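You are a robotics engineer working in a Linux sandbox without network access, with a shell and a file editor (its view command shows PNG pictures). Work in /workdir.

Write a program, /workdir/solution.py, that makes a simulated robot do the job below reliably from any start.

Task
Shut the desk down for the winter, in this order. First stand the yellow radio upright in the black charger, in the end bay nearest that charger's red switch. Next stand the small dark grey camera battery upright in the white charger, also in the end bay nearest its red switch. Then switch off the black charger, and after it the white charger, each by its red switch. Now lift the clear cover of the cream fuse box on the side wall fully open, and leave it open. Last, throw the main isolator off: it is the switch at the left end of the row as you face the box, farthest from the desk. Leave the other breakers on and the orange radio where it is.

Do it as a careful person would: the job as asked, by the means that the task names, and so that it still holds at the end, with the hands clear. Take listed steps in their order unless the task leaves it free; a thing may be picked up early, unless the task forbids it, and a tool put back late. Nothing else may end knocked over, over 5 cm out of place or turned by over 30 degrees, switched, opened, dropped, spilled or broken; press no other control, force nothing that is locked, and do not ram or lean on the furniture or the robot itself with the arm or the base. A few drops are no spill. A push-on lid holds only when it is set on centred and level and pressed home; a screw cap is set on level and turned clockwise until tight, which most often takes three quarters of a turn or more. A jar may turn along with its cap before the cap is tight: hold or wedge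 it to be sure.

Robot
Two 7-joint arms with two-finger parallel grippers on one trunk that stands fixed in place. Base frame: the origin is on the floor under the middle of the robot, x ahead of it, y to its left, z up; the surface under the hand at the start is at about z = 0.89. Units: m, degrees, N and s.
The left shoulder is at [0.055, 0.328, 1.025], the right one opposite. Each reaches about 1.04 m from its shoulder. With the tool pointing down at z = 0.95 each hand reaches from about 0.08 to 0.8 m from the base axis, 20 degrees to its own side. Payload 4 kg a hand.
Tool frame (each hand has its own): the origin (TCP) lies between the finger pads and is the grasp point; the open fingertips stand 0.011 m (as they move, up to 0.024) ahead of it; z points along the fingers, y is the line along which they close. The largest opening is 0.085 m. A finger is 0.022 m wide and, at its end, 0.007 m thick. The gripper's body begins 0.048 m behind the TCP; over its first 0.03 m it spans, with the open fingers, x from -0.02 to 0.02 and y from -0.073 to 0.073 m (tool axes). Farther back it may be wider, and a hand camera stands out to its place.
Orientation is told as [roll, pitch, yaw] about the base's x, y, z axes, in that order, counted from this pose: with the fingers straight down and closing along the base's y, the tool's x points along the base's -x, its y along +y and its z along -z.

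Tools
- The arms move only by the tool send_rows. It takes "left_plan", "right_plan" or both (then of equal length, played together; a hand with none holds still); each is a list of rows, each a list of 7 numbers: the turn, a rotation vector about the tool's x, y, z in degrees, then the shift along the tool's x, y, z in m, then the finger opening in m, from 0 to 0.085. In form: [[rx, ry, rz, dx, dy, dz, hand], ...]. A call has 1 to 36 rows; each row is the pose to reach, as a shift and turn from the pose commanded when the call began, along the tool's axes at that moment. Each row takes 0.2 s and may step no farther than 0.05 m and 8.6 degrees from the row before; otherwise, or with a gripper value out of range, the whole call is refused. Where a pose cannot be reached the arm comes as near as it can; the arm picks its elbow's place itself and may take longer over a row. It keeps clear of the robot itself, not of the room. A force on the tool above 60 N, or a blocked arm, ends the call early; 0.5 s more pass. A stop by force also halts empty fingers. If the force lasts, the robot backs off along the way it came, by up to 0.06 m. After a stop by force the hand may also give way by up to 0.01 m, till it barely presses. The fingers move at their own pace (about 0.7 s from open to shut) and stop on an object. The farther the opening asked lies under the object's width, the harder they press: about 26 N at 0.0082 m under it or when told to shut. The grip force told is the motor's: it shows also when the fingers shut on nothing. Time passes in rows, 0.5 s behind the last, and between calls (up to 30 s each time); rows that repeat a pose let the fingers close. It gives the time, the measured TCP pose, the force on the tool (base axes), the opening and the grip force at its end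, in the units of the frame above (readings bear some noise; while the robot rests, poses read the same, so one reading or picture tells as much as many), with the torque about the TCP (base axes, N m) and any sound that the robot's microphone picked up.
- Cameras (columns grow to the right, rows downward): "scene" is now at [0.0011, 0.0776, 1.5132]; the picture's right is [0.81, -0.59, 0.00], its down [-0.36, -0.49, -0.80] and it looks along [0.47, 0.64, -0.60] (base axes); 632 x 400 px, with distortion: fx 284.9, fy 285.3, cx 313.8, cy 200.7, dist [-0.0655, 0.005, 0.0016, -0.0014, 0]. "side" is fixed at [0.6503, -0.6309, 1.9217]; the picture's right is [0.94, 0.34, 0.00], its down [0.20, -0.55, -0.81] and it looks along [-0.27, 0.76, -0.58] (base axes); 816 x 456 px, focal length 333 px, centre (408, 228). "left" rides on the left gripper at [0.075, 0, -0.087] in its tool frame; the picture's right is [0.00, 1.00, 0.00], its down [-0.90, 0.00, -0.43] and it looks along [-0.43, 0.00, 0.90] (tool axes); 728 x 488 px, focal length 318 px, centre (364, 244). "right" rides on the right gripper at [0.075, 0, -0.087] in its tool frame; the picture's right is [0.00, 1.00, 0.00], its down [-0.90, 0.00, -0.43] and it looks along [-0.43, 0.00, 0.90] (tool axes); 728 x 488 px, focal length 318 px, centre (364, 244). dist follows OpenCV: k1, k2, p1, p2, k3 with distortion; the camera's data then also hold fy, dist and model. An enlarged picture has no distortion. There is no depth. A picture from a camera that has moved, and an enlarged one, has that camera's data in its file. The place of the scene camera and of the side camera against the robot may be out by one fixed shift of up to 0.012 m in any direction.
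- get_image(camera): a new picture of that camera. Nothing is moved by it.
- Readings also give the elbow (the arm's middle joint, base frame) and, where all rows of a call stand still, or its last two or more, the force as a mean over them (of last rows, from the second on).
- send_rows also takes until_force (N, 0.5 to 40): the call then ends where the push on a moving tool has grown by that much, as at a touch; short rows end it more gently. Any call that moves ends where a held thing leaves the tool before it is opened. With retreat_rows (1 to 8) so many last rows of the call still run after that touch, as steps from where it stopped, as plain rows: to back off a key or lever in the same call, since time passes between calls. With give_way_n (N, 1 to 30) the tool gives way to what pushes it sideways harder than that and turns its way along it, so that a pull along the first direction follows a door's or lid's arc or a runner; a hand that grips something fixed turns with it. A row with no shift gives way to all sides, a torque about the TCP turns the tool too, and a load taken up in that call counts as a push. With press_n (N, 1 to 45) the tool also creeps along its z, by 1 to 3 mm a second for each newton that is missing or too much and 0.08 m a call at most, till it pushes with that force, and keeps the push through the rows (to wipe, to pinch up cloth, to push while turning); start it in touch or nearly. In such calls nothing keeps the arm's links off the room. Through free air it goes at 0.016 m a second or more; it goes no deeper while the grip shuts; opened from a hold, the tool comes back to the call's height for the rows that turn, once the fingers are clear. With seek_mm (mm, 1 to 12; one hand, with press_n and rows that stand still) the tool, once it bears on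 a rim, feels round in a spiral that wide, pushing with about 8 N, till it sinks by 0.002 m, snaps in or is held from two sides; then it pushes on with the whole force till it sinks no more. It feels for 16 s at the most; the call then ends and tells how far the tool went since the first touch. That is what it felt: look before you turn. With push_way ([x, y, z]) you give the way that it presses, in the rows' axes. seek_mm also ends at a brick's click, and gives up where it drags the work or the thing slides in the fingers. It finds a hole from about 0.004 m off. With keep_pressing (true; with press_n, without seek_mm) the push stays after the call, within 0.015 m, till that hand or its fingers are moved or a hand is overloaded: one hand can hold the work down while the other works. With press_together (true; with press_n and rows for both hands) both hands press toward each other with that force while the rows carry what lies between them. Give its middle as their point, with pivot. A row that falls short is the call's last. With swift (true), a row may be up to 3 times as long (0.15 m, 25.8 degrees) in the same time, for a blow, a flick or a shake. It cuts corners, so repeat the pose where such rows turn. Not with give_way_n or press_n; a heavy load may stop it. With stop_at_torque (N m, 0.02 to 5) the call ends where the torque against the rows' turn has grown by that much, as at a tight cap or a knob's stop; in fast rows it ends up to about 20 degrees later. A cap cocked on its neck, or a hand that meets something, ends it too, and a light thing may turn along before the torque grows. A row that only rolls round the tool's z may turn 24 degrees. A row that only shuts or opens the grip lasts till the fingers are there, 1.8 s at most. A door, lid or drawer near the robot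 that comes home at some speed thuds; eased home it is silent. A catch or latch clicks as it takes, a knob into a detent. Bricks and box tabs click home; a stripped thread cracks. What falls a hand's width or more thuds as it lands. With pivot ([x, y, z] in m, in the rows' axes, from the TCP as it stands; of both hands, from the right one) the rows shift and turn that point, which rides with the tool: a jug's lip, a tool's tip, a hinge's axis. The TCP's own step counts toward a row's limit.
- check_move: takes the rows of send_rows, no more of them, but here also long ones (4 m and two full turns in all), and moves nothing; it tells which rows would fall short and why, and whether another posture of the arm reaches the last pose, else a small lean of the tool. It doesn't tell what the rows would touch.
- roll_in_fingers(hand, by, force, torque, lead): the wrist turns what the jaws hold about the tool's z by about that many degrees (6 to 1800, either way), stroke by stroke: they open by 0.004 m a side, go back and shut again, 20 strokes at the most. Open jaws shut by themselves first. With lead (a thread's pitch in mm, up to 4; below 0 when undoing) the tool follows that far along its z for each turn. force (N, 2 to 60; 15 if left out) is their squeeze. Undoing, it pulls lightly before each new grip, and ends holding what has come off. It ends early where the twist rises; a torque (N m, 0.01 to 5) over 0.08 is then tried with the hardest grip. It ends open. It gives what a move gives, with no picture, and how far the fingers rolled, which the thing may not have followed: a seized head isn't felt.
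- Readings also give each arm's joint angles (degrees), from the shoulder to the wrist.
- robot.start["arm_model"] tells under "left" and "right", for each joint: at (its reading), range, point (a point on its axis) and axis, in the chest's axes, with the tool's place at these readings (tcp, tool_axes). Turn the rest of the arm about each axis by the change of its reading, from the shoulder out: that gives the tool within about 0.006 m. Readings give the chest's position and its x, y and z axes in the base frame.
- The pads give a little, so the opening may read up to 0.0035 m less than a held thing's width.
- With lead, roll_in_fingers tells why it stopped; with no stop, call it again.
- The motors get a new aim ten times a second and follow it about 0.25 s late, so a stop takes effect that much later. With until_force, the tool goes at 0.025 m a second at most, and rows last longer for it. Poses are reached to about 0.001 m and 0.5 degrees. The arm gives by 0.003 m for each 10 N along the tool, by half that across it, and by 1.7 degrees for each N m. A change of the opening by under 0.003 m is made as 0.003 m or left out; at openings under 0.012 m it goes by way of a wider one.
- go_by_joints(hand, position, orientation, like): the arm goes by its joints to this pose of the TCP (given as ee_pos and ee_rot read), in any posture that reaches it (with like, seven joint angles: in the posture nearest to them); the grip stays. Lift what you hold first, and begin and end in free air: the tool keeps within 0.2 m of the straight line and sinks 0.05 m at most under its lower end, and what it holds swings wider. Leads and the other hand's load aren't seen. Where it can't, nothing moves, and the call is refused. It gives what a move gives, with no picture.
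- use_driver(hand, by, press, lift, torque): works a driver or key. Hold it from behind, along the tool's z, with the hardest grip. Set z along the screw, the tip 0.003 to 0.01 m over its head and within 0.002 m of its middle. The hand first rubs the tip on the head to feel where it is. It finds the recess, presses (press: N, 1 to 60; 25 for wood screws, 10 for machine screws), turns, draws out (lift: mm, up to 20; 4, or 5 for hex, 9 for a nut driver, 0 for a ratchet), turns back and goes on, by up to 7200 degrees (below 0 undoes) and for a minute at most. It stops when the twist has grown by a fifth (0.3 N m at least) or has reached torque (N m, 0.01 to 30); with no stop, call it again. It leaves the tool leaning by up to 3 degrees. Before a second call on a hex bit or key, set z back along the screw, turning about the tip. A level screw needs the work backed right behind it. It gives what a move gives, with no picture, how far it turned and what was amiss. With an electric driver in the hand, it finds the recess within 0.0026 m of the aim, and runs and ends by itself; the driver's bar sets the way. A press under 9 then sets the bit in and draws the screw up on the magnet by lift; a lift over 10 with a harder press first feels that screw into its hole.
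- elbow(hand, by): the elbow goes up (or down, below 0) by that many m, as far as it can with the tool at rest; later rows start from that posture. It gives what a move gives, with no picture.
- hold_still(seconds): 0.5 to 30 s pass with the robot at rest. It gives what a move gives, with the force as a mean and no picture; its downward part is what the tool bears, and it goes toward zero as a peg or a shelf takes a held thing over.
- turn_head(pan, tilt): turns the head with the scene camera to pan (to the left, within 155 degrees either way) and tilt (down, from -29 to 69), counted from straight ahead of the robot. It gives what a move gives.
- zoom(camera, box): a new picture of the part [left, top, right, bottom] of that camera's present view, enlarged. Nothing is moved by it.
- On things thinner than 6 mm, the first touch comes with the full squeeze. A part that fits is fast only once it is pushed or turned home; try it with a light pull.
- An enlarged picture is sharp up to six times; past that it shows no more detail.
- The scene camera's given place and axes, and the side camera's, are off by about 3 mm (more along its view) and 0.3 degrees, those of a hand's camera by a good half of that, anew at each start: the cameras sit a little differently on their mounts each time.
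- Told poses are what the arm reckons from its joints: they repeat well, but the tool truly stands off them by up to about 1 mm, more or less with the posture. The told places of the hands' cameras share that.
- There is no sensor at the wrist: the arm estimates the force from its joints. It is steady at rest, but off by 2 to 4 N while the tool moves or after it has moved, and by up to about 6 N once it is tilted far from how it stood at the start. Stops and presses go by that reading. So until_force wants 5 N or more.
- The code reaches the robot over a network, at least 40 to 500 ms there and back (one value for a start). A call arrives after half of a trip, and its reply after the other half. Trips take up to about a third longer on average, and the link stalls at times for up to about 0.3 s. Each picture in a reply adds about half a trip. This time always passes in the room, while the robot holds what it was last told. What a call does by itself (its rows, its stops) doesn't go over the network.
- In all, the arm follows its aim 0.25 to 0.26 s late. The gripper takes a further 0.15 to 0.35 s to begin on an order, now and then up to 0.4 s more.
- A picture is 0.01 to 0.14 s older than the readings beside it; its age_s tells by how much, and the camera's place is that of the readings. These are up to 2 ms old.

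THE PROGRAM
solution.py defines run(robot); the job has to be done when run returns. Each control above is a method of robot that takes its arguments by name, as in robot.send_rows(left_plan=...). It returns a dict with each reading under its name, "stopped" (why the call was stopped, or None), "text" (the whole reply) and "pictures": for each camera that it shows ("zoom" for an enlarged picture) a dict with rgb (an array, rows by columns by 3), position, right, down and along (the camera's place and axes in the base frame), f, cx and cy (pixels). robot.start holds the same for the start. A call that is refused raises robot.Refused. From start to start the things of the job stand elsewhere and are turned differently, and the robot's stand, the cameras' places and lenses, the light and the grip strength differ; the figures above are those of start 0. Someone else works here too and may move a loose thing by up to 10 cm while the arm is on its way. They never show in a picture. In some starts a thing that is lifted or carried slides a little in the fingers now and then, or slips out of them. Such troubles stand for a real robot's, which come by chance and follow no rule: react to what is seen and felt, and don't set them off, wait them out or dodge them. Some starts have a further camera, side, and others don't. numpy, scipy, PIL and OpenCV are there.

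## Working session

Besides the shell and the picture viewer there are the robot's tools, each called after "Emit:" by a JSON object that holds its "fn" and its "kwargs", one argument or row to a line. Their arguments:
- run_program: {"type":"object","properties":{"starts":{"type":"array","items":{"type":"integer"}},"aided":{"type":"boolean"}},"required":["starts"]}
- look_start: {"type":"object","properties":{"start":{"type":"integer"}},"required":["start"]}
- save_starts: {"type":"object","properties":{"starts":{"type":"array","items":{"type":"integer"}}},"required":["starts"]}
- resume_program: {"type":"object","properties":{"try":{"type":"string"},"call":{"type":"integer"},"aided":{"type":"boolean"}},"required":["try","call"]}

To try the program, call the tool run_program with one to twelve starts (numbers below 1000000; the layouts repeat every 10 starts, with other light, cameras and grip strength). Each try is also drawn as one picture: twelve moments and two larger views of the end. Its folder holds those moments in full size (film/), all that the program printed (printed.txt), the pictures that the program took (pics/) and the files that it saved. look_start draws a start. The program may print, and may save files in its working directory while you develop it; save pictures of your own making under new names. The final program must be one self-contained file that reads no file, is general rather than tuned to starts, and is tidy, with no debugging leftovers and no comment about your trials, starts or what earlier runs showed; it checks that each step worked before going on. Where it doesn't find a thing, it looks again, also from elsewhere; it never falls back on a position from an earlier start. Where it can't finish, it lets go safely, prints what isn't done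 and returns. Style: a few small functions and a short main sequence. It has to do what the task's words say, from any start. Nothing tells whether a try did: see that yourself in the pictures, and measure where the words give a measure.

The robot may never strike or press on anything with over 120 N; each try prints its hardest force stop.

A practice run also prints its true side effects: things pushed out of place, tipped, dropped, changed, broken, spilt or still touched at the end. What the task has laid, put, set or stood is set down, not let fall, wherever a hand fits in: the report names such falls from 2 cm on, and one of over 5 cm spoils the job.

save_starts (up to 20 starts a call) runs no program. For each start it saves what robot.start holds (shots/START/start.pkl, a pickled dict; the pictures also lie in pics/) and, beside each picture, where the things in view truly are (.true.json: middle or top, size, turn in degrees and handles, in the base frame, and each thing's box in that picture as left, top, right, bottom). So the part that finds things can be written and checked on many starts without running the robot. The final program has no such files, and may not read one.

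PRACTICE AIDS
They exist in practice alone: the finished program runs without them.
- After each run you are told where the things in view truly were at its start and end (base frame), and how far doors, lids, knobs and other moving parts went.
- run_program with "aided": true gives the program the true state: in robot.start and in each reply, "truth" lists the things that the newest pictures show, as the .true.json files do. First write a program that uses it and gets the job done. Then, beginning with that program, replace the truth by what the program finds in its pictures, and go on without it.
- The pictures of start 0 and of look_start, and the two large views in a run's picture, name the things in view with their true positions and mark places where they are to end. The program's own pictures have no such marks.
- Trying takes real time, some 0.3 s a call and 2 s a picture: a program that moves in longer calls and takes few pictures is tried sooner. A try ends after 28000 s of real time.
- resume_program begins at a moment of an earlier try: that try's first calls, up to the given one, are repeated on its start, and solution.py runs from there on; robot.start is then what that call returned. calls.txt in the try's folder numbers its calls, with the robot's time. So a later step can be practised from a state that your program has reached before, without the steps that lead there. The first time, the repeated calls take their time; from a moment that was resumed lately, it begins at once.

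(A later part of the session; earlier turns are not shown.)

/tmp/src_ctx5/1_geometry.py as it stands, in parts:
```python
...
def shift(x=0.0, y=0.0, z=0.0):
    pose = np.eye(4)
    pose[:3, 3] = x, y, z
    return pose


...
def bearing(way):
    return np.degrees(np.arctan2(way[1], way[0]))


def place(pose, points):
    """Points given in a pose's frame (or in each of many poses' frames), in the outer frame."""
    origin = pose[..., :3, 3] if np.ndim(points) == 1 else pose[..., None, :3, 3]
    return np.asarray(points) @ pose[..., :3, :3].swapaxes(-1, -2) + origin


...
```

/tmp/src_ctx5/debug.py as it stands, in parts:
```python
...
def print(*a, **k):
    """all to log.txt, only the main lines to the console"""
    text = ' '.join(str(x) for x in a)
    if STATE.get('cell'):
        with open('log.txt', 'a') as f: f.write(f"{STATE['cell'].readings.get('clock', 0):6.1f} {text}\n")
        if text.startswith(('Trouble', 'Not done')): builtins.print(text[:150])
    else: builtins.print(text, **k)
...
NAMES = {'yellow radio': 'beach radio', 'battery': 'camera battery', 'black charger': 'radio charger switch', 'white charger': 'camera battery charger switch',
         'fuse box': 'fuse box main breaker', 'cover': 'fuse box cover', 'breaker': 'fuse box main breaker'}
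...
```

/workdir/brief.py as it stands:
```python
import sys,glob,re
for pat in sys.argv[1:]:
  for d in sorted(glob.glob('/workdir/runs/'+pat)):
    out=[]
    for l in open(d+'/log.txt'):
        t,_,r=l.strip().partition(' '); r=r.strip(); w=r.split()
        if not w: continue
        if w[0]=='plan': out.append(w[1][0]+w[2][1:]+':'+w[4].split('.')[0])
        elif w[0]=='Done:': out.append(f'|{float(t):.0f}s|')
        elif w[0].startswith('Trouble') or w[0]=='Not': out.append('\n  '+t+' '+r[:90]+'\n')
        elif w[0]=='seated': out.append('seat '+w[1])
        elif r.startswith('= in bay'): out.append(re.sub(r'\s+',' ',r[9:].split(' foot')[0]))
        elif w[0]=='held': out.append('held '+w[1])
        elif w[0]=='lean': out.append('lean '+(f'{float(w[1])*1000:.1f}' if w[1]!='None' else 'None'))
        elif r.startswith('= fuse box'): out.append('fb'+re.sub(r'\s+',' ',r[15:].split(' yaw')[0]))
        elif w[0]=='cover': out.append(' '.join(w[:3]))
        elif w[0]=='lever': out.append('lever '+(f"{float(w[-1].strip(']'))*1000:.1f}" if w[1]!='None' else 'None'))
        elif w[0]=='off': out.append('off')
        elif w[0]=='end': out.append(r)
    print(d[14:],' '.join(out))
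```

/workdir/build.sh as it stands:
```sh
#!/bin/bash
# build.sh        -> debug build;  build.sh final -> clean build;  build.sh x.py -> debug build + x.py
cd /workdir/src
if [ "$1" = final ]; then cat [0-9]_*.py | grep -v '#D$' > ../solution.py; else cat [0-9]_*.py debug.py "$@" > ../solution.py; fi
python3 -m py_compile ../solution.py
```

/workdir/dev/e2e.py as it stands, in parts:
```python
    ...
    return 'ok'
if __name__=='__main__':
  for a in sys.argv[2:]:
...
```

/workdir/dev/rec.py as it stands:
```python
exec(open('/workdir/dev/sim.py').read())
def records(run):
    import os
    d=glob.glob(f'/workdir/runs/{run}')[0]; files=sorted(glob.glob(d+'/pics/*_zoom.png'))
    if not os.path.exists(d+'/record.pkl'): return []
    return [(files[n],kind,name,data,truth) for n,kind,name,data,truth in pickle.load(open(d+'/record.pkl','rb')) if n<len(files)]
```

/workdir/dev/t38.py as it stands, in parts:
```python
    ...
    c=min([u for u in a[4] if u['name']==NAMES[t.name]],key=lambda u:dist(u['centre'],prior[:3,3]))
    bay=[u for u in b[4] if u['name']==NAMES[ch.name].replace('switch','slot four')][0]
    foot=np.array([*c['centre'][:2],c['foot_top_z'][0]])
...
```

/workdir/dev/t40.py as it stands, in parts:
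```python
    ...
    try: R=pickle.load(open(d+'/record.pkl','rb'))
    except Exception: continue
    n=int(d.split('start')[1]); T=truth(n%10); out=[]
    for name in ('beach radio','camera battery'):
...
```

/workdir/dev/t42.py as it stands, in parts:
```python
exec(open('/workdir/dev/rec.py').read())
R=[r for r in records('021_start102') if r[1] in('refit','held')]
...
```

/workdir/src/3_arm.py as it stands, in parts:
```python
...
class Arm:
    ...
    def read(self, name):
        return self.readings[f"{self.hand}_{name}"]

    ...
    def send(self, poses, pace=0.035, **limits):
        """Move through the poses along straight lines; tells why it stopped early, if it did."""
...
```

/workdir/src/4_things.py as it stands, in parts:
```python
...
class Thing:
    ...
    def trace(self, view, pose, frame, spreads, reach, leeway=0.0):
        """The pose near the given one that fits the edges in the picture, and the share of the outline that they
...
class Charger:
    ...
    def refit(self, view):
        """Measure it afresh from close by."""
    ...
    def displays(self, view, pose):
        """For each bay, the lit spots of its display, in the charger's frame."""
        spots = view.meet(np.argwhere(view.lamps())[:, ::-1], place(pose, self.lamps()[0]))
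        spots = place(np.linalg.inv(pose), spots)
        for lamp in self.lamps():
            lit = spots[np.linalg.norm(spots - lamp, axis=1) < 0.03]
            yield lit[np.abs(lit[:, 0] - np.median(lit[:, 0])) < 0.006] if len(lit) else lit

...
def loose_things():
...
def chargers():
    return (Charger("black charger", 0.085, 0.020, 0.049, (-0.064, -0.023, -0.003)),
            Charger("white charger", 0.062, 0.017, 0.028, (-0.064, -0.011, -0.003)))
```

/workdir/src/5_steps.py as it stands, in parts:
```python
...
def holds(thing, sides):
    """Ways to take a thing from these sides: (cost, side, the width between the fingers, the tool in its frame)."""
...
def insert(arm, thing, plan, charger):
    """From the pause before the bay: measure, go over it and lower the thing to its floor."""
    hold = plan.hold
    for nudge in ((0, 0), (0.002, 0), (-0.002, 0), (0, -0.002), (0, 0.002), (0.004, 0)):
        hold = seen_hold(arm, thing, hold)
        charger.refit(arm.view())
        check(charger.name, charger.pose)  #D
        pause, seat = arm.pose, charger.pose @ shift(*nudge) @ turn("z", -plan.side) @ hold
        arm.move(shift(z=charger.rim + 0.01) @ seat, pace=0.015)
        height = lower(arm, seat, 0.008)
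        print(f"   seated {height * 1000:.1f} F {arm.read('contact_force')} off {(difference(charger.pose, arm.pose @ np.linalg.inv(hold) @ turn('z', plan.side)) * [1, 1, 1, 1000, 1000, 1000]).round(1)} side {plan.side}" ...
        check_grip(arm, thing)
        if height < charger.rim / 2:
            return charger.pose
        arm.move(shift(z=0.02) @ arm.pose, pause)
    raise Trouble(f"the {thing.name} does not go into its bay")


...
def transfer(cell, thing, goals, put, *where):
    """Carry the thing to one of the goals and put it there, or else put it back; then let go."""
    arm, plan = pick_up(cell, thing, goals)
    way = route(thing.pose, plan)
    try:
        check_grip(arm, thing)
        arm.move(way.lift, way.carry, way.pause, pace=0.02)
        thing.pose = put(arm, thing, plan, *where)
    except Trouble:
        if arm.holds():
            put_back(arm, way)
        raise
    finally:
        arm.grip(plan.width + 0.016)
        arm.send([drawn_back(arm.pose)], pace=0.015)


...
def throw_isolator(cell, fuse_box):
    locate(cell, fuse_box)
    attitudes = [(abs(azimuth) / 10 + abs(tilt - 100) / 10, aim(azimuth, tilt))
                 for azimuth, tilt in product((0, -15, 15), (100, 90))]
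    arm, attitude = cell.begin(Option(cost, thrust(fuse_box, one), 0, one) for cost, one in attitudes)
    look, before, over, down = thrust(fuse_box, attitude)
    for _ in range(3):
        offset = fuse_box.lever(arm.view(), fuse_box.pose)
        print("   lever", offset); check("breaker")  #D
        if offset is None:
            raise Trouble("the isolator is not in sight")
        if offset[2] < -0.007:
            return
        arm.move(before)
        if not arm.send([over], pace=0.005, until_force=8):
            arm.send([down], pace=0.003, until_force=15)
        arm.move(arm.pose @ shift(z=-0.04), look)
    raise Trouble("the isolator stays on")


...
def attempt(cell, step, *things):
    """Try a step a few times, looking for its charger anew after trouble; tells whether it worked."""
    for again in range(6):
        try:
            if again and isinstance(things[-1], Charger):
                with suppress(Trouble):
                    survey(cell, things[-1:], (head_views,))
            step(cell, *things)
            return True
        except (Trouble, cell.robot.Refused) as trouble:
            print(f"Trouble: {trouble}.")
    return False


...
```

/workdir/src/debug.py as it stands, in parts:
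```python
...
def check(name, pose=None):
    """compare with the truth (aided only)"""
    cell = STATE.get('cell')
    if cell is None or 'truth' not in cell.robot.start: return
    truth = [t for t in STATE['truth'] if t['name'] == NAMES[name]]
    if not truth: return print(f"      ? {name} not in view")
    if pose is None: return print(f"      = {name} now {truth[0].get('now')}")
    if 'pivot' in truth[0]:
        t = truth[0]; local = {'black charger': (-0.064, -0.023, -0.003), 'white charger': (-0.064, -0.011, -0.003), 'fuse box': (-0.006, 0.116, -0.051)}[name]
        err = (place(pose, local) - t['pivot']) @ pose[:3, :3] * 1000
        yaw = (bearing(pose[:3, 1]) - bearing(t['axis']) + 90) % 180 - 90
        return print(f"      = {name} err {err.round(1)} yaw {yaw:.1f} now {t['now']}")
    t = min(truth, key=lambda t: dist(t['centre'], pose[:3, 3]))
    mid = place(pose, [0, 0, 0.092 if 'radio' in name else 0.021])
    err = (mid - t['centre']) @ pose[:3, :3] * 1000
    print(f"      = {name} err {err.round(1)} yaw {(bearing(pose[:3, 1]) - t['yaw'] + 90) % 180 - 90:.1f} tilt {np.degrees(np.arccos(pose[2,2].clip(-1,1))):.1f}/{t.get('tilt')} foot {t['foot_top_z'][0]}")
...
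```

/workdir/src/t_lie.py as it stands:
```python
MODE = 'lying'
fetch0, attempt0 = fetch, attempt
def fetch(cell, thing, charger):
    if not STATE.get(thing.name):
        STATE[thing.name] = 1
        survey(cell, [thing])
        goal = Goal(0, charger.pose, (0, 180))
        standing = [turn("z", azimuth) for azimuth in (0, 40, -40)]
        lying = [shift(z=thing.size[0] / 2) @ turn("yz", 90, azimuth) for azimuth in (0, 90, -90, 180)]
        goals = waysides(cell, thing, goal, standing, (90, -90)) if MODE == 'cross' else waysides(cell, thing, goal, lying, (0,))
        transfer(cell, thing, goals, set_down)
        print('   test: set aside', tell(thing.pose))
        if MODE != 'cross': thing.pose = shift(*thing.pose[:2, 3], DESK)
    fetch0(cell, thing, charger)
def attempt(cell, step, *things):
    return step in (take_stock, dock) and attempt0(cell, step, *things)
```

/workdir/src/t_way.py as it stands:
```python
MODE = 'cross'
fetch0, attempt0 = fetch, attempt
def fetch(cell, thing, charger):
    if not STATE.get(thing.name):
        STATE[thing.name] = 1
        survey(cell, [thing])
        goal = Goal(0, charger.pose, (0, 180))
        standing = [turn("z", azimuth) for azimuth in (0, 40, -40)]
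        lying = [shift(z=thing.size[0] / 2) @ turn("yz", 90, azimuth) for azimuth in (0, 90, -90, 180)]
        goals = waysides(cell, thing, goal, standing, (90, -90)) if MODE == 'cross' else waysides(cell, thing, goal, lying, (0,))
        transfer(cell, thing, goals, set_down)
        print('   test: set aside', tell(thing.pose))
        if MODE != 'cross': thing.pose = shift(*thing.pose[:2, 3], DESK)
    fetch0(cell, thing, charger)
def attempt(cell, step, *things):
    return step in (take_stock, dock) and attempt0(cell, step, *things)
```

View /workdir/v/a.png

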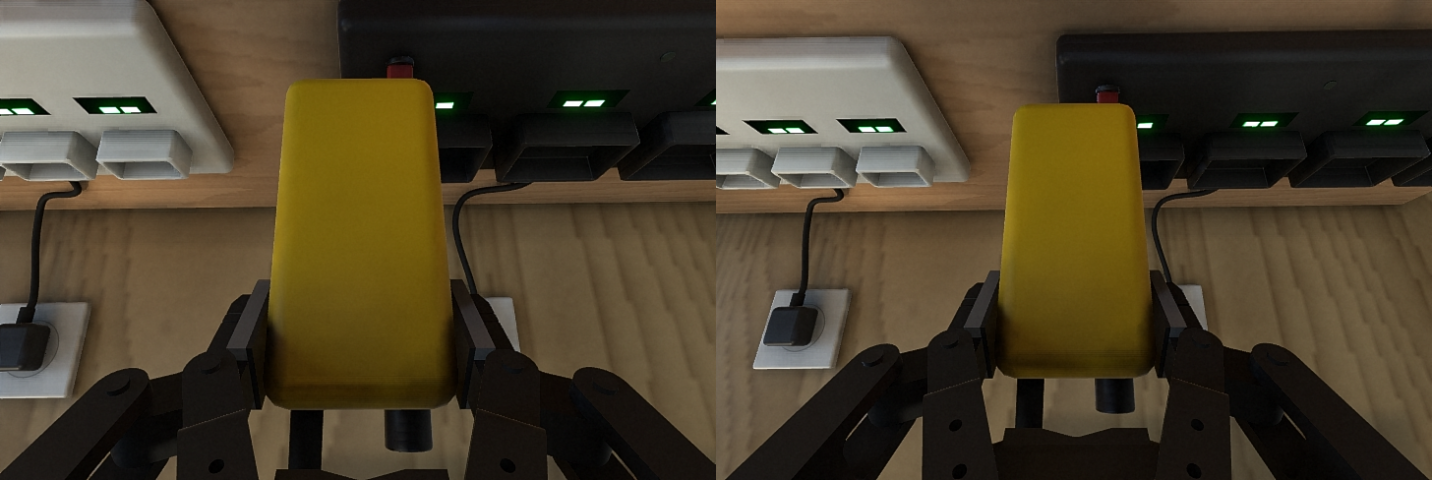

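```bash
cd /workdir/dev; cat > t43.py <<'E'
exec(open('/workdir/dev/rec.py').read())
np.set_printoptions(precision=1)
def cases(pats):
    for pat in pats:
      for d in sorted(glob.glob('/workdir/runs/'+pat)):
        R=records(d.split('/')[-1]); seen=set()
        for a,b in zip(R,R[1:]):
            if a[1]=='held' and b[1]=='refit' and a[2] not in seen and a[4] and b[4]:
                seen.add(a[2]); yield d[14:],a,b
def one(tag,a,b):
    th={t.name:t for t in loose_things()}[a[2]]; ch={c.name:c for c in chargers()}[b[2]]; ch.pose=b[3][0]
    pose,tool=a[3]
    with contextlib.redirect_stdout(io.StringIO()):
        pose,share=th.trace(pic(a[0]),pose,tool,[0,.3,0,.003,.002,.003],.007); v=pic(b[0]); ch.refit(v)
    px=dist(v.origin,ch.pose[:3,3])/v.focus
    used=[k for k,lit in enumerate(ch.displays(v,ch.pose)) if len(lit)>3 and -0.7*px<lit[:,1].std()-.0065<.002 and lit[:,0].std()<.0025]
    t=min([t for t in a[4] if t['name']==NAMES[th.name]],key=lambda t:dist(t['centre'],pose[:3,3]))
    bay=[t for t in b[4] if t['name']==NAMES[ch.name].replace('switch','slot four')][0]
    Rm=ch.pose[:3,:3]; et=(place(pose,[0,0,.092 if 'radio' in th.name else .021])-t['centre'])@Rm*1000; ec=(ch.pose[:3,3]-bay['top'])@Rm*1000
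    tilt=np.degrees(np.arccos(-tool[2,2]))
    return th.name[0],used,tilt,et,ec,(bearing(ch.pose[:3,1])-bay['yaw']+90)%180-90,t['tilt']
if __name__=='__main__':
  A={}
  for tag,a,b in cases(sys.argv[1:]):
    try: n,used,tilt,et,ec,yaw,tt=one(tag,a,b)
    except Exception as e: print(tag,'err',e); continue
    A.setdefault((n,0 in used),[]).append(ec-et)
    print(tag,n,used,f'{tilt:.0f}',et,ec,'diff',(ec-et),f'yaw {yaw:.1f}',tt)
  for k,v in A.items(): print(k,len(v),np.mean(v,0),np.std(v,0))
E
OMP_NUM_THREADS=1 python3 t43.py '01[3-9]*' '02*' | cut -c1-130
```

```text
014_start50 y [1, 2] 45 [ 1.4  0.1 -2.4] [ 3.9  1.1 -3.5] diff [ 2.5  1.  -1.1] yaw 0.4 0
014_start50 b [1, 2, 3] 25 [ 2.9  0.4 -3.6] [ 1.4  0.1 -2.3] diff [-1.5 -0.3  1.2] yaw 0.2 0
015_start60 y [1, 2] 45 [-2.5  0.5  0.7] [-2.2  0.4 -0.8] diff [ 0.4 -0.1 -1.5] yaw 0.4 0
015_start60 b [1, 2, 3] 25 [-1.2  0.4  0.8] [-1.7  0.7  0.7] diff [-0.5  0.4 -0.1] yaw 0.5 1
016_start63 y [0, 1] 52 [2.  1.3 1.2] [0.4 3.  0.7] diff [-1.7  1.8 -0.5] yaw 0.3 0
016_start63 b [1, 2] 25 [2.  1.4 0.4] [2.1 2.6 0.3] diff [ 0.1  1.2 -0.1] yaw 0.6 0
016_start70 y [1, 2] 45 [-0.   0.7 -1.3] [-0.5  0.4 -0.8] diff [-0.4 -0.2  0.5] yaw 0.0 0
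017_start61 y [0, 1] 60 [ 4.8 -1.8 -1.1] [ 3.8 -1.2 -1. ] diff [-1.   0.6  0.1] yaw -0.2 0
017_start61 b [1, 2, 3] 25 [ 4.  -1.7 -3.4] [ 2.9 -1.4 -1.8] diff [-1.   0.4  1.6] yaw -0.1 1
017_start62 y [0, 1, 2] 45 [ 1.  -0.6 -1.5] [ 0.2 -0.9 -1.3] diff [-0.8 -0.3  0.2] yaw 0.0 0
017_start62 b [1, 2, 3] 35 [ 2.3 -0.  -1.2] [ 0.5  0.  -1.1] diff [-1.8  0.1  0.1] yaw 0.0 0
017_start64 y [0, 1] 45 [-3.9 -0.2  1.3] [-4.7 -1.4  2.7] diff [-0.8 -1.2  1.4] yaw 0.2 0
017_start64 b [1, 2, 3] 25 [-1.6 -0.   1.7] [-2.5  0.1  2.2] diff [-0.9  0.1  0.5] yaw 0.3 0
017_start80 y [1, 2] 45 [-2.9  0.7  1.2] [-0.8  1.6  0. ] diff [ 2.1  0.9 -1.1] yaw 0.4 0
018_start65 y [1, 2] 45 [ 1.9 -0.9 -4.9] [ 0.2 -2.5 -3.8] diff [-1.7 -1.6  1.1] yaw -0.7 1
018_start65 b [1, 2, 3] 25 [ 3.3  0.1 -5.5] [ 0.6 -0.8 -4.1] diff [-2.6 -0.9  1.4] yaw -0.5 1
018_start66 y [1, 2] 45 [ 2.9 -1.3 -0.6] [ 2.5 -0.  -0.4] diff [-0.5  1.3  0.2] yaw 0.1 1
018_start66 b [1, 2, 3] 25 [ 3.4 -0.6 -0.6] [ 2.1 -0.4 -0.6] diff [-1.3  0.2  0. ] yaw 0.2 0
018_start67 y [1, 2] 45 [-1.4  1.8  0.3] [-2.   1.5  1.9] diff [-0.6 -0.3  1.6] yaw 0.1 0
018_start68 y [1, 2] 45 [ 6.4 -1.3 -0.7] [ 4.9 -0.8 -2.2] diff [-1.5  0.5 -1.5] yaw 0.1 2
018_start68 b [1, 2, 3] 25 [ 4.7 -0.4 -3.9] [ 4.5 -0.1 -3.7] diff [-0.2  0.3  0.2] yaw 0.3 0
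018_start69 y [1, 2] 45 [-0.2 -0.8 -0.3] [-0.1 -0.4 -0.4] diff [ 0.2  0.4 -0.1] yaw -0.1 0
018_start69 b [1, 2, 3] 25 [ 0.1 -1.1 -0.1] [-1.4 -1.5  0.7] diff [-1.5 -0.4  0.8] yaw -0.2 1
018_start90 y [0, 1] 45 [-0.7  1.4  0.7] [-3.9  0.   2.9] diff [-3.2 -1.4  2.2] yaw -0.1 1
018_start91 y [0, 1] 58 [0.5 1.8 1.5] [1.  2.8 0.7] diff [ 0.5  1.  -0.8] yaw 0.4 0
018_start91 b [1, 2, 3] 25 [1.9 2.2 0.5] [2.1 2.6 1.1] diff [0.2 0.4 0.6] yaw 0.2 2
020_start67 y [0, 1, 2] 45 [-1.   1.4  0.8] [-0.3  3.3  0.3] diff [ 0.7  1.9 -0.5] yaw -0.0 0
020_start67 b [1, 2, 3] 26 [ 0.5  1.6 -0.3] [-1.6  0.8  2.1] diff [-2.1 -0.7  2.4] yaw 0.2 1
020_start90 y [0, 1] 45 [-1.9  1.   1. ] [-0.9  2.4  0.1] diff [ 1.   1.3 -1. ] yaw -0.2 0
020_start90 b [1, 2, 3] 25 [-1.6  1.8  1.6] [-1.3  1.7  1.8] diff [ 0.3 -0.1  0.2] yaw 0.1 0
020_start92 y [1, 2] 45 [ 1.1 -1.9 -0.5] [-0.6 -3.3  0.5] diff [-1.7 -1.4  0.9] yaw -0.6 0
020_start92 b [1, 2, 3] 45 [ 1.8 -2.5 -1. ] [-0.9 -2.6  0.3] diff [-2.7 -0.1  1.3] yaw -0.4 0
020_start93 y [1, 2] 45 [-3.5  0.4  1.1] [-3.2  1.9  1.5] diff [0.4 1.5 0.4] yaw 0.2 0
020_start93 b [1, 2, 3] 25 [-1.2  0.5  1.1] [-4.  -0.2  3.3] diff [-2.8 -0.7  2.2] yaw 0.1 0
020_start94 y [1, 2] 45 [ 1.2 -0.8 -1.7] [ 1.2 -0.2 -1.9] diff [ 0.   0.6 -0.1] yaw -0.1 0
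020_start94 b [1, 2, 3] 25 [ 1.9 -0.3 -1.9] [ 0.2 -0.1 -1. ] diff [-1.7  0.2  0.9] yaw -0.0 0
020_start95 y [1, 2] 45 [ 1.9 -1.4 -1.6] [ 1.4 -1.7 -1.4] diff [-0.6 -0.3  0.1] yaw -0.1 1
020_start95 b [1, 2, 3] 25 [ 1.6 -1.1 -2.4] [ 1.8 -0.7 -2.4] diff [0.1 0.4 0. ] yaw 0.1 0
021_start100 y [0, 1] 45 [-3.4  1.9 -1.3] [-6.1  1.2  0.9] diff [-2.7 -0.8  2.2] yaw 0.1 1
021_start100 b [1, 2, 3] 25 [-3.   2.6 -0.6] [-4.6  2.9  1.2] diff [-1.5  0.2  1.8] yaw -0.1 0
021_start102 y [1, 2] 45 [ 6.7  0.8 -3.3] [ 8.5  1.4 -5.8] diff [ 1.8  0.6 -2.6] yaw 0.4 1
021_start102 b [1, 2, 3] 25 [ 5.   1.5 -4.9] [ 3.9  2.7 -5.4] diff [-1.1  1.3 -0.4] yaw 0.5 1
021_start103 y [1, 2] 45 [1.6 0.3 0.4] [ 2.7  1.3 -0.2] diff [ 1.2  0.9 -0.6] yaw 0.0 0
021_start103 b [1, 2, 3] 25 [ 1.8 -0.4 -0.6] [ 1.5  0.1 -0.3] diff [-0.3  0.6  0.3] yaw 0.0 0
021_start108 y [0, 1] 45 [ 0.1  1.8 -2.5] [-2.4  1.5 -1.7] diff [-2.6 -0.3  0.7] yaw 0.1 1
021_start108 b [1, 2, 3] 25 [ 0.1  2.3 -1.7] [-1.6  3.1 -0.9] diff [-1.7  0.8  0.7] yaw 0.3 0
('y', False) 15 [ 0.1  0.3 -0.3] [1.3 0.9 1.1]
('b', False) 21 [-1.2  0.2  0.8] [1.  0.6 0.8]
('y', True) 10 [-1.1  0.3  0.4] [1.4 1.2 1.1]
```

```bash
cd /workdir; python3 - <<'E'
def sub(f,a,b,n=1):
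    s=open(f).read(); assert s.count(a)==n,(f,a,s.count(a))
    open(f,'w').write(s.replace(a,b))
S='src/5_steps.py'
sub(S,'''    """From the pause before the bay: measure, go over it and lower the thing to its floor."""''','''    """From the pause before the bay: measure, go over it and lower the thing; if it lands on the rim, aim beside."""''')
sub(S,'for nudge in ((0, 0), (0.002, 0), (-0.002, 0), (0, -0.002), (0, 0.002), (0.004, 0)):','for y, x in product((0, -0.003, 0.003), (0, -0.0035, 0.0035)):')
sub(S,'shift(*nudge)','shift(x, y)')
E
sed -i 's/^def attempt(cell, step, \*things):\n    return/XX/' src/t_way.py; for f in src/t_way.py src/t_lie.py; do python3 - $f <<'E'
import sys
s=open(sys.argv[1]).read().replace("return step in (take_stock, dock) and attempt0(cell, step, *things)","return step not in (take_stock, dock) or attempt0(cell, step, *things)")
open(sys.argv[1],'w').write(s)
E
done; ./build.sh t_lie.py
```

```text
(no output)
```

Emit:
{"fn": "run_program", "kwargs": {
  "starts": [102,104,106],
  "aided": true
}}

```text
start 102: the program ran to its end; ended at 264 s after 104 calls; force stops 0; side effects: none; picture: runs/022_start102/film.png
truly, at the start (base frame, m): beach radio middle [0.567, 0.442, 0.982], turned 97.0 degrees; radio charger slot four top [0.798, 0.543, 0.915], turned -90.0 degrees; camera battery middle [0.619, 0.168, 0.911], turned -167.0 degrees; camera battery charger slot four top [0.798, 0.177, 0.915], turned -90.0 degrees; radio charger switch middle [0.739, 0.52, 0.922], turned to 50.0 degrees (shut 0.0, open 50.0); camera battery charger switch middle [0.739, 0.166, 0.922], turned to 50.0 degrees (shut 0.0, open 50.0); fuse box cover middle [0.2, 0.925, 1.407], turned to -0.0 degrees (shut 0.0, open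 100.0); fuse box main breaker middle [0.084, 0.941, 1.431], turned to 28.0 degrees (shut -28.0, open 28.0); brass token middle [0.512, -0.42, 0.895], turned -91.0 degrees; brass token middle [0.513, -0.456, 0.895], turned -89.0 degrees; rubber stamp middle [0.488, -0.15, 0.929], turned -90.0 degrees; brass token middle [0.549, -0.42, 0.895], turned -88.0 degrees; small pot for sun cream middle [0.588, -0.28, 0.923], turned 61.0 degrees; brass token middle [0.513, -0.492, 0.895], turned -88.0 degrees; brass token middle [0.549, -0.456, 0.895], turned -87.0 degrees; brass token middle [0.585, -0.42, 0.895], turned -94.0 degrees
truly, at the end (base frame, m): beach radio middle [0.798, 0.545, 1.007], turned 90.0 degrees; radio charger slot four top [0.798, 0.543, 0.915], turned -90.0 degrees; camera battery middle [0.796, 0.178, 0.936], turned -90.0 degrees; camera battery charger slot four top [0.796, 0.177, 0.915], turned -91.0 degrees; radio charger switch middle [0.739, 0.52, 0.922], turned to 50.0 degrees (shut 0.0, open 50.0); camera battery charger switch middle [0.736, 0.166, 0.922], turned to 50.0 degrees (shut 0.0, open 50.0); fuse box cover middle [0.2, 0.925, 1.407], turned to -0.0 degrees (shut 0.0, open 100.0); camera battery charger middle [0.777, 0.27, 0.911], turned -91.0 degrees; camera battery charger plug middle [0.938, 0.2, 1.03], turned -90.0 degrees; camera battery charger cord middle [0.902, 0.218, 0.922]; wind-up lantern middle [0.728, -0.05, 0.962], turned -90.0 degrees; lantern crank middle [0.728, -0.094, 1.061], turned to 0.0 degrees (shut 0.0, open 360.0); lantern switch middle [0.643, -0.085, 0.911], turned to -0.0 degrees (shut 0.0, open 50.0); lesson card middle [0.448, 0.07, 0.89], turned -86.0 degrees; bands drawer of the desk middle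 [0.567, 0.05, 0.743], slid to 0.0 (shut 0.0, open 0.42); rubber stamp middle [0.488, -0.15, 0.929], turned -90.0 degrees
truly, parts that move: radio charger switch turns from 0 (shut) to 50 (open) degrees: 50 at the start, 50 to 50 on the way, 50 at the end; camera battery charger switch turns from 0 (shut) to 50 (open) degrees: 50 at the start, 50 to 50 on the way, 50 at the end; fuse box cover turns from 0 (shut) to 100 (open) degrees: -0 at the start, -0 to -0 on the way, -0 at the end; fuse box main breaker turns from -28 (shut) to 28 (open) degrees: 28 at the start, 28 to 28 on the way, 28 at the end; fuse box sockets breaker turns from -28 (shut) to 28 (open) degrees: 28 at the start, 28 to 28 on the way, 28 at the end; fuse box lights breaker turns from -28 (shut) to 28 (open) degrees: 28 at the start, 28 to 28 on the way, 28 at the end; keys drawer of the desk slides from 0 (shut) to 420 (open) mm: 0 at the start, 0 to 0 on the way, 0 at the end; sun cream drawer of the desk slides from 0 (shut) to 420 (open) mm: 0 at the start, 0 to 0 on the way, 0 at the end

start 104: the program ran to its end; ended at 229 s after 94 calls; force stops 0; side effects: none; picture: runs/022_start104/film.png
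truly, at the start (base frame, m): beach radio middle [0.467, 0.261, 0.982], turned -116.0 degrees; radio charger slot four top [0.698, 0.443, 0.915], turned -90.0 degrees; camera battery middle [0.517, 0.3, 0.911], turned -92.0 degrees; camera battery charger slot four top [0.698, 0.077, 0.915], turned -90.0 degrees; radio charger switch middle [0.639, 0.42, 0.922], turned to 50.0 degrees (shut 0.0, open 50.0); camera battery charger switch middle [0.639, 0.066, 0.922], turned to 50.0 degrees (shut 0.0, open 50.0); fuse box cover middle [0.1, 0.825, 1.407], turned to -0.0 degrees (shut 0.0, open 100.0); fuse box main breaker middle [-0.016, 0.841, 1.431], turned to 28.0 degrees (shut -28.0, open 28.0); rubber stamp middle [0.388, -0.25, 0.929], turned -90.0 degrees; small pot for sun cream middle [0.488, -0.38, 0.923], turned 61.0 degrees; beach radio middle [0.478, 0.52, 0.982], turned -95.0 degrees; lantern crank middle [0.628, -0.194, 1.061], turned to 0.0 degrees (shut 0.0, open 360.0); brass token middle [0.412, -0.52, 0.895], turned -91.0 degrees; brass token middle [0.449, -0.52, 0.895], turned -88.0 degrees; brass token middle [0.485, -0.52, 0.895], turned -94.0 degrees; brass token middle [0.413, -0.556, 0.895], turned -89.0 degrees
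truly, at the end (base frame, m): beach radio middle [0.697, 0.443, 1.007], turned -90.0 degrees; radio charger slot four top [0.698, 0.443, 0.915], turned -90.0 degrees; camera battery middle [0.697, 0.077, 0.936], turned -90.0 degrees; camera battery charger slot four top [0.698, 0.077, 0.915], turned -90.0 degrees; radio charger switch middle [0.639, 0.42, 0.922], turned to 50.0 degrees (shut 0.0, open 50.0); camera battery charger switch middle [0.639, 0.066, 0.922], turned to 50.0 degrees (shut 0.0, open 50.0); fuse box cover middle [0.1, 0.825, 1.407], turned to -0.0 degrees (shut 0.0, open 100.0); camera battery charger middle [0.678, 0.17, 0.911], turned -90.0 degrees; camera battery charger plug middle [0.838, 0.1, 1.03], turned -90.0 degrees; camera battery charger cord middle [0.803, 0.118, 0.922]; wind-up lantern middle [0.628, -0.15, 0.962], turned -90.0 degrees; lantern crank middle [0.628, -0.194, 1.061], turned to 0.0 degrees (shut 0.0, open 360.0); lantern switch middle [0.543, -0.185, 0.911], turned to -0.0 degrees (shut 0.0, open 50.0); lesson card middle [0.348, -0.03, 0.89], turned -86.0 degrees; bands drawer of the desk middle [0.467, -0.05, 0.743], slid to 0.0 (shut 0.0, open 0.42); rubber stamp middle [0.388, -0.25, 0.929], turned -90.0 degrees
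truly, parts that move: radio charger switch turns from 0 (shut) to 50 (open) degrees: 50 at the start, 50 to 50 on the way, 50 at the end; camera battery charger switch turns from 0 (shut) to 50 (open) degrees: 50 at the start, 50 to 50 on the way, 50 at the end; fuse box cover turns from 0 (shut) to 100 (open) degrees: -0 at the start, -0 to -0 on the way, -0 at the end; fuse box main breaker turns from -28 (shut) to 28 (open) degrees: 28 at the start, 28 to 28 on the way, 28 at the end; lantern crank turns from 0 (shut) to 360 (open) degrees: 0 at the start, 0 to 0 on the way, 0 at the end; fuse box oven breaker turns from -28 (shut) to 28 (open) degrees: 28 at the start, 28 to 28 on the way, 28 at the end; fuse box sockets breaker turns from -28 (shut) to 28 (open) degrees: 28 at the start, 28 to 28 on the way, 28 at the end; fuse box lights breaker turns from -28 (shut) to 28 (open) degrees: 28 at the start, 28 to 28 on the way, 28 at the end
Trouble: it is out of reach.
Trouble: it is out of reach.

start 106: the program ran to its end; ended at 384 s after 137 calls; force stops 0; side effects: none; picture: runs/022_start106/film.png
truly, at the start (base frame, m): beach radio middle [0.486, -0.301, 0.982], turned -159.0 degrees; radio charger slot four top [0.877, -0.464, 0.915], turned -135.0 degrees; camera battery middle [0.621, -0.279, 0.911], turned 80.0 degrees; camera battery charger slot four top [0.619, -0.722, 0.915], turned -135.0 degrees; camera battery charger switch middle [0.569, -0.688, 0.922], turned to 50.0 degrees (shut 0.0, open 50.0); fuse box cover middle [0.725, 0.23, 1.407], turned to -0.0 degrees (shut 0.0, open 100.0); fuse box main breaker middle [0.654, 0.323, 1.431], turned to 28.0 degrees (shut -28.0, open 28.0); lesson card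 middle [0.296, -0.55, 0.89], turned -131.0 degrees; fuse box sockets breaker middle [0.688, 0.295, 1.429], turned to 28.0 degrees (shut -28.0, open 28.0); beach radio middle [0.776, -0.253, 0.982], turned -140.0 degrees
truly, at the end (base frame, m): beach radio middle [0.878, -0.463, 1.007], turned -136.0 degrees; radio charger slot four top [0.877, -0.464, 0.915], turned -135.0 degrees; camera battery middle [0.62, -0.723, 0.936], turned 44.0 degrees; camera battery charger slot four top [0.619, -0.722, 0.915], turned -135.0 degrees; radio charger switch middle [0.819, -0.437, 0.922], turned to 50.0 degrees (shut 0.0, open 50.0); camera battery charger switch middle [0.569, -0.688, 0.922], turned to 50.0 degrees (shut 0.0, open 50.0); fuse box cover middle [0.725, 0.23, 1.407], turned to -0.0 degrees (shut 0.0, open 100.0); camera battery charger middle [0.67, -0.642, 0.911], turned -135.0 degrees; camera battery charger plug middle [0.734, -0.804, 1.03], turned -135.0 degrees; camera battery charger cord middle [0.722, -0.767, 0.922]; wind-up lantern middle [0.409, -0.833, 0.962], turned -135.0 degrees; lantern crank middle [0.378, -0.864, 1.061], turned to 0.0 degrees (shut 0.0, open 360.0); lantern switch middle [0.324, -0.798, 0.911], turned to -0.0 degrees (shut 0.0, open 50.0); lesson card middle [0.296, -0.55, 0.89], turned -131.0 degrees; bands drawer of the desk middle [0.366, -0.648, 0.743], slid to 0.0 (shut 0.0, open 0.42)
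truly, parts that move: camera battery charger switch turns from 0 (shut) to 50 (open) degrees: 50 at the start, 50 to 50 on the way, 50 at the end; fuse box cover turns from 0 (shut) to 100 (open) degrees: -0 at the start, -0 to -0 on the way, -0 at the end; fuse box main breaker turns from -28 (shut) to 28 (open) degrees: 28 at the start, 28 to 28 on the way, 28 at the end; fuse box sockets breaker turns from -28 (shut) to 28 (open) degrees: 28 at the start, 28 to 28 on the way, 28 at the end; lantern switch turns from 0 (shut) to 50 (open) degrees: -0 at the start, -0 to -0 on the way, -0 at the end; lantern crank turns from 0 (shut) to 360 (open) degrees: 0 at the start, 0 to 0 on the way, 0 at the end; radio charger switch turns from 0 (shut) to 50 (open) degrees: 50 at the start, 50 to 50 on the way, 50 at the end; keys drawer of the desk slides from 0 (shut) to 420 (open) mm: 0 at the start, 0 to 0 on the way, 0 at the end
Trouble (minor): not found battery
```

```bash
cd /workdir; python3 brief.py '022*'; grep -v "orange\|lamps" runs/022_start106/log.txt | sed -n '8,70p' | cut -c1-150; grep "test\|Trouble" runs/022_start10[24]/log.txt
```

```text
022_start102 l0:1 r0:2 |27s| l1:11 off held 0.98 l0:1 l0:2 l0:7 held 0.97 seat 20.6 [3. 1.] yaw 0.0 tilt 1 held 0.97 seat 3.5 [-1. 2.] yaw 0.0 tilt 1 l0:2 |140s| l0:1 l0:15 held 1.00 l0:1 off l1:3 l1:12 held 0.78 seat -0.5 [-3. 1.] yaw 1.0 tilt 8 l1:3 |264s| |264s| |264s| |264s| |264s| end real 574
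022_start104 l0:1 r0:2 l1:2 |43s| l0:1 
  51.9 Trouble: it is out of reach.
 l1:10 held 0.98 l2:8 off held 0.98 seat -0.0 [-1. -0.] yaw 0.0 tilt 0 l0:2 |139s| 
  142.7 Trouble: it is out of reach.
 l7:4 l2:10 held 0.93 seat -0.4 [-1. -0.] yaw 0.0 tilt 0 l0:2 |228s| |228s| |228s| |228s| |228s| end real 507
022_start106 l0:1 r0:2 |38s| l0:11 held 0.87 l0:1 r0:1 r0:1 l1:9 held 0.93 l1:2 off l0:0 r1:5 held 0.95 seat -0.4 [-0. 1.4] yaw -1.0 tilt 0 r0:2 |224s| r0:1 l1:16 held 1.00 l0:1 r0:1 r1:11 
  319.2 Trouble (minor): not found battery
 r0:1 r0:10 held 0.96 seat 17.5 [-3.5 -0.8] yaw -1.0 tilt 1 held 1.00 seat 17.7 [-5. 0.7] yaw -1.0 tilt 1 held 0.97 seat 0.5 [1.4 0. ] yaw -1.0 tilt 1 r0:1 |384s| |384s| |384s| |384s| |384s| end real 883
  40.3    waysides 99 8 99 8 6 99 8 99 99 9 7 7 99 99 99
  40.3    plan left e0 cost 11.0 own 8.2/8.2 of 502
  58.3    yellow radio: score 0.74 [0.4815 -0.2987 0.8900] yaw -161.0 tilt 0.0 [0.74, 0.11]
  58.3       = yellow radio err [3.6 3.5 0. ] yaw -2.0 tilt 0.0/0 foot 0.89
  61.4    yellow radio: score 0.63 [0.4817 -0.2995 0.8900] yaw -159.7 tilt 0.0 [0.63, 0.61]
  61.4       = yellow radio err [2.9 3.5 0. ] yaw -0.7 tilt 0.0/0 foot 0.89
  72.0       = yellow radio err [ 4.3 -1.9  0.4] yaw -0.2 tilt 89.7/90 foot 0.96
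  72.0    held 0.87
  72.0       = yellow radio err [-1.2 -1.6 -1.5] yaw -0.2 tilt 90.8/90 foot 0.96
  81.0    test: set aside [0.4704 -0.3522 0.9070] yaw 44.7 tilt 90.0
  81.0    plan left e0 cost 1.7 own 0.0/0.0 of 8
  89.2    yellow radio: score 0.97 [0.4578 -0.3507 0.9070] yaw -135.2 tilt 90.0 [0.97, 0.32, 0.32, 0.06]
  89.2    battery: score 0.93 [0.6035 -0.2788 0.8900] yaw -99.6 tilt 0.0 [0.93, 0.93, 0.93, 0.91]
  89.2    plan right e0 cost 1.0 own 0.0/0.0 of 4
  96.0    yellow radio: score 1.00 [0.4708 -0.3518 0.9070] yaw -135.5 tilt 90.0 [1.0, 1.0, 0.53]
  96.0    battery: score 1.00 [0.6216 -0.2816 0.8900] yaw -100.7 tilt 0.0 [1.0, 1.0, 0.6, 0.58]
  96.0    plan right e0 cost 1.0 own 0.0/0.0 of 8
 107.9    waysides 5 6 5 4 6 99 5 7 5 6 99 5 6 6 7 99 7 7 99
 107.9    plan left e1 cost 9.1 own 5.6/5.2 of 237
 143.2    yellow radio: score 0.74 [0.4720 -0.3531 0.9070] yaw -135.0 tilt 90.0 [0.74, 0.74, 0.32, 0.03]
 143.2       = yellow radio err [-0.   1.5 -2.8] yaw 0.0 tilt 90.0/90 foot 0.89
 145.7    yellow radio: score 0.73 [0.4715 -0.3530 0.9070] yaw -135.0 tilt 90.0 [0.73, 0.73, 0.24, 0.1]
 145.7       = yellow radio err [-0.   1.7 -2.4] yaw -0.0 tilt 90.0/90 foot 0.89
 156.9       = yellow radio err [-0.9 -2.4 -1.8] yaw -0.2 tilt 0.1/1 foot 0.932
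 156.9    held 0.93
 156.9       = yellow radio err [-0.8 -1.5 -2.9] yaw -0.2 tilt 0.3/1 foot 0.932
 166.9    plan left e1 cost 2.4 own 0.0/0.0 of 8
 179.7    off by [-16.   3.  -9.   0.  -4.  -1.   6.]
 179.7    plan left e0 cost 0.9 own 0.0/0.0 of 8
 181.7    plan right e1 cost 5.2 own 2.6/2.6 of 35
 193.1    yellow radio: score 0.74 [0.5357 -0.4196 0.8900] yaw 44.2 tilt 0.0 [0.74, 0.74]
 193.1       = yellow radio err [ 3.7 -1.3  0. ] yaw -0.8 tilt 0.0/0 foot 0.89
 196.1    yellow radio: score 0.73 [0.5357 -0.4193 0.8900] yaw 45.0 tilt 0.0 [0.73, 0.73]
 196.1       = yellow radio err [ 3.5 -1.2  0. ] yaw 0.0 tilt 0.0/0 foot 0.89
 205.1       = yellow radio err [3.1 0.  0.6] yaw 0.4 tilt 0.1/0 foot 0.947
 205.1    held 0.95
 205.1       = yellow radio err [ 2.7 -1.8  0.2] yaw 0.4 tilt 0.3/0 foot 0.947
 205.1       = black charger err [ 3.4 -1.8  0.1] yaw -0.2 now 50.0
 211.5    seated -0.4 F [0.0, -1.9, 5.1] off [ 0.1 -0.   0.3  0.7  0.6 -0.4] side 0
 211.5       = in bay [-0.   1.4] yaw -1.0 tilt 0 foot 0.915
 217.2    plan right e0 cost 2.6 own 0.6/0.6 of 9
 223.6    display 176 [0.0032 0.0086 0.    ]
 223.6 Done: stand the yellow radio in the black charger.
 223.6    plan right e0 cost 1.2 own 0.0/0.0 of 8
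 231.8    battery: score 0.93 [0.6038 -0.2791 0.8900] yaw 77.5 tilt 0.0 [0.93, 0.93, 0.84, 0.84]
 231.8    waysides 12 99 99 99 10 99 99 99 10 99 99 99 99 99 99 99 99 11 99 99 99 99 99 11 99 99 13
 231.8    plan left e1 cost 16.6 own 13.6/13.4 of 40
 262.4    battery: score 0.94 [0.6178 -0.2787 0.8900] yaw 79.9 tilt 0.0 [0.94, 0.94, 0.94, 0.41]
 262.4       = battery err [-3.2 -0.3  0. ] yaw -0.1 tilt 0.0/0 foot 0.89
 265.2    battery: score 1.00 [0.6169 -0.2786 0.8900] yaw 82.7 tilt 0.0 [1.0, 1.0, 1.0, 0.3]
 265.2       = battery err [-4.1 -0.1  0. ] yaw 2.7 tilt 0.0/0 foot 0.89
 275.8       = battery err [-3.   1.1  0. ] yaw 0.4 tilt 90.3/90 foot 0.961
 275.8    held 1.00
 275.8       = battery err [ 3.6  1.1 -1.3] yaw 0.4 tilt 93.9/90 foot 0.961
 284.8    test: set aside [0.4803 -0.4561 0.8965] yaw -135.0 tilt 90.0
 284.8    plan left e0 cost 1.9 own 0.0/0.0 of 8
 293.8    battery: score 0.55 [0.4413 -0.4272 0.8900] yaw 44.9 tilt 0.0 [0.91, 0.91, 0.55, 0.54]
 296.3    battery: score 0.91 [0.4655 -0.4512 0.8965] yaw -135.1 tilt 90.0 [0.91, 0.91, 0.49, 0.47]
 296.3    plan right e0 cost 1.4 own 0.0/0.0 of 4
 306.3    battery: score 1.00 [0.4803 -0.4550 0.8965] yaw -135.1 tilt 90.0 [1.0, 0.26, 0.25, 0.23]
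 306.3    plan right e1 cost 11.3 own 8.5/8.3 of 12
 316.9    battery: score 1.00 [0.4802 -0.4543 0.8965] yaw -135.2 tilt 90.0 [1.0, 1.0, 1.0]
 316.9       = battery err [-0.5  0.7 -1.3] yaw -0.2 tilt 90.0/90 foot 0.89
runs/022_start102/log.txt:  72.0    test: set aside [0.4305 0.5440 0.9070] yaw 179.5 tilt 90.0
runs/022_start102/log.txt: 199.2    test: set aside [0.6112 0.2771 0.8965] yaw 89.7 tilt 90.0
runs/022_start104/log.txt:  51.9 Trouble: it is out of reach.
runs/022_start104/log.txt: 142.7 Trouble: it is out of reach.
```

```bash
cd /workdir; grep -h "left the tool" runs/*/log.txt | wc -l; for d in runs/0{16,17,18,19,20,21,22}*; do grep -q "left the tool" $d/log.txt 2>/dev/null && { echo $d; grep -h "left the tool" $d/log.txt | cut -c1-50; }; done; sed -n '1,40p' runs/020_start93/calls.txt | cut -c1-220 | grep -n "left the" -B3 -A2
```

```text
14
runs/017_start80
  98.3 Trouble: stopped in row 6 (left hand): the 
runs/018_start66
  62.5 Trouble: stopped in row 4 (right hand): the
runs/018_start67
  76.3 Trouble: stopped in row 5 (right hand): the
 120.3 Trouble: stopped in row 11 (right hand): th
 228.9 Trouble: stopped in row 12 (right hand): th
runs/018_start68
  66.2 Trouble: stopped in row 14 (left hand): the
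runs/018_start90
  46.4 Trouble: stopped in row 5 (left hand): the 
 136.7 Trouble: stopped in row 5 (left hand): the 
runs/018_start91
  71.7 Trouble: stopped in row 10 (right hand): th
runs/020_start93
  67.8 Trouble: stopped in row 12 (right hand): th
 150.4 Trouble: stopped in row 13 (right hand): th
runs/021_start102
 320.9 Trouble: stopped in row 8 (left hand): the 
runs/021_start108
  80.3 Trouble: stopped in row 5 (left hand): the 
```

```bash
cd /workdir; python3 - <<'E'
def sub(f,a,b,n=1):
    s=open(f).read(); assert s.count(a)==n,(f,a,s.count(a))
    open(f,'w').write(s.replace(a,b))
S='src/5_steps.py'
sub(S,'''        if offset[2] < -0.007:
            return
''','''        if offset[2] < -0.007:
            arm.send([shift(z=-0.03) @ look @ shift(z=-0.06)], until_force=15)
            return
''')
sub(S,'''    except Trouble:
        if arm.holds():''','''    except Exception:
        if arm.holds():''')
sub(S,'except (Trouble, cell.robot.Refused) as trouble:','except (Trouble, cell.robot.Refused, ValueError) as trouble:')
E
./build.sh
```

```text
(no output)
```

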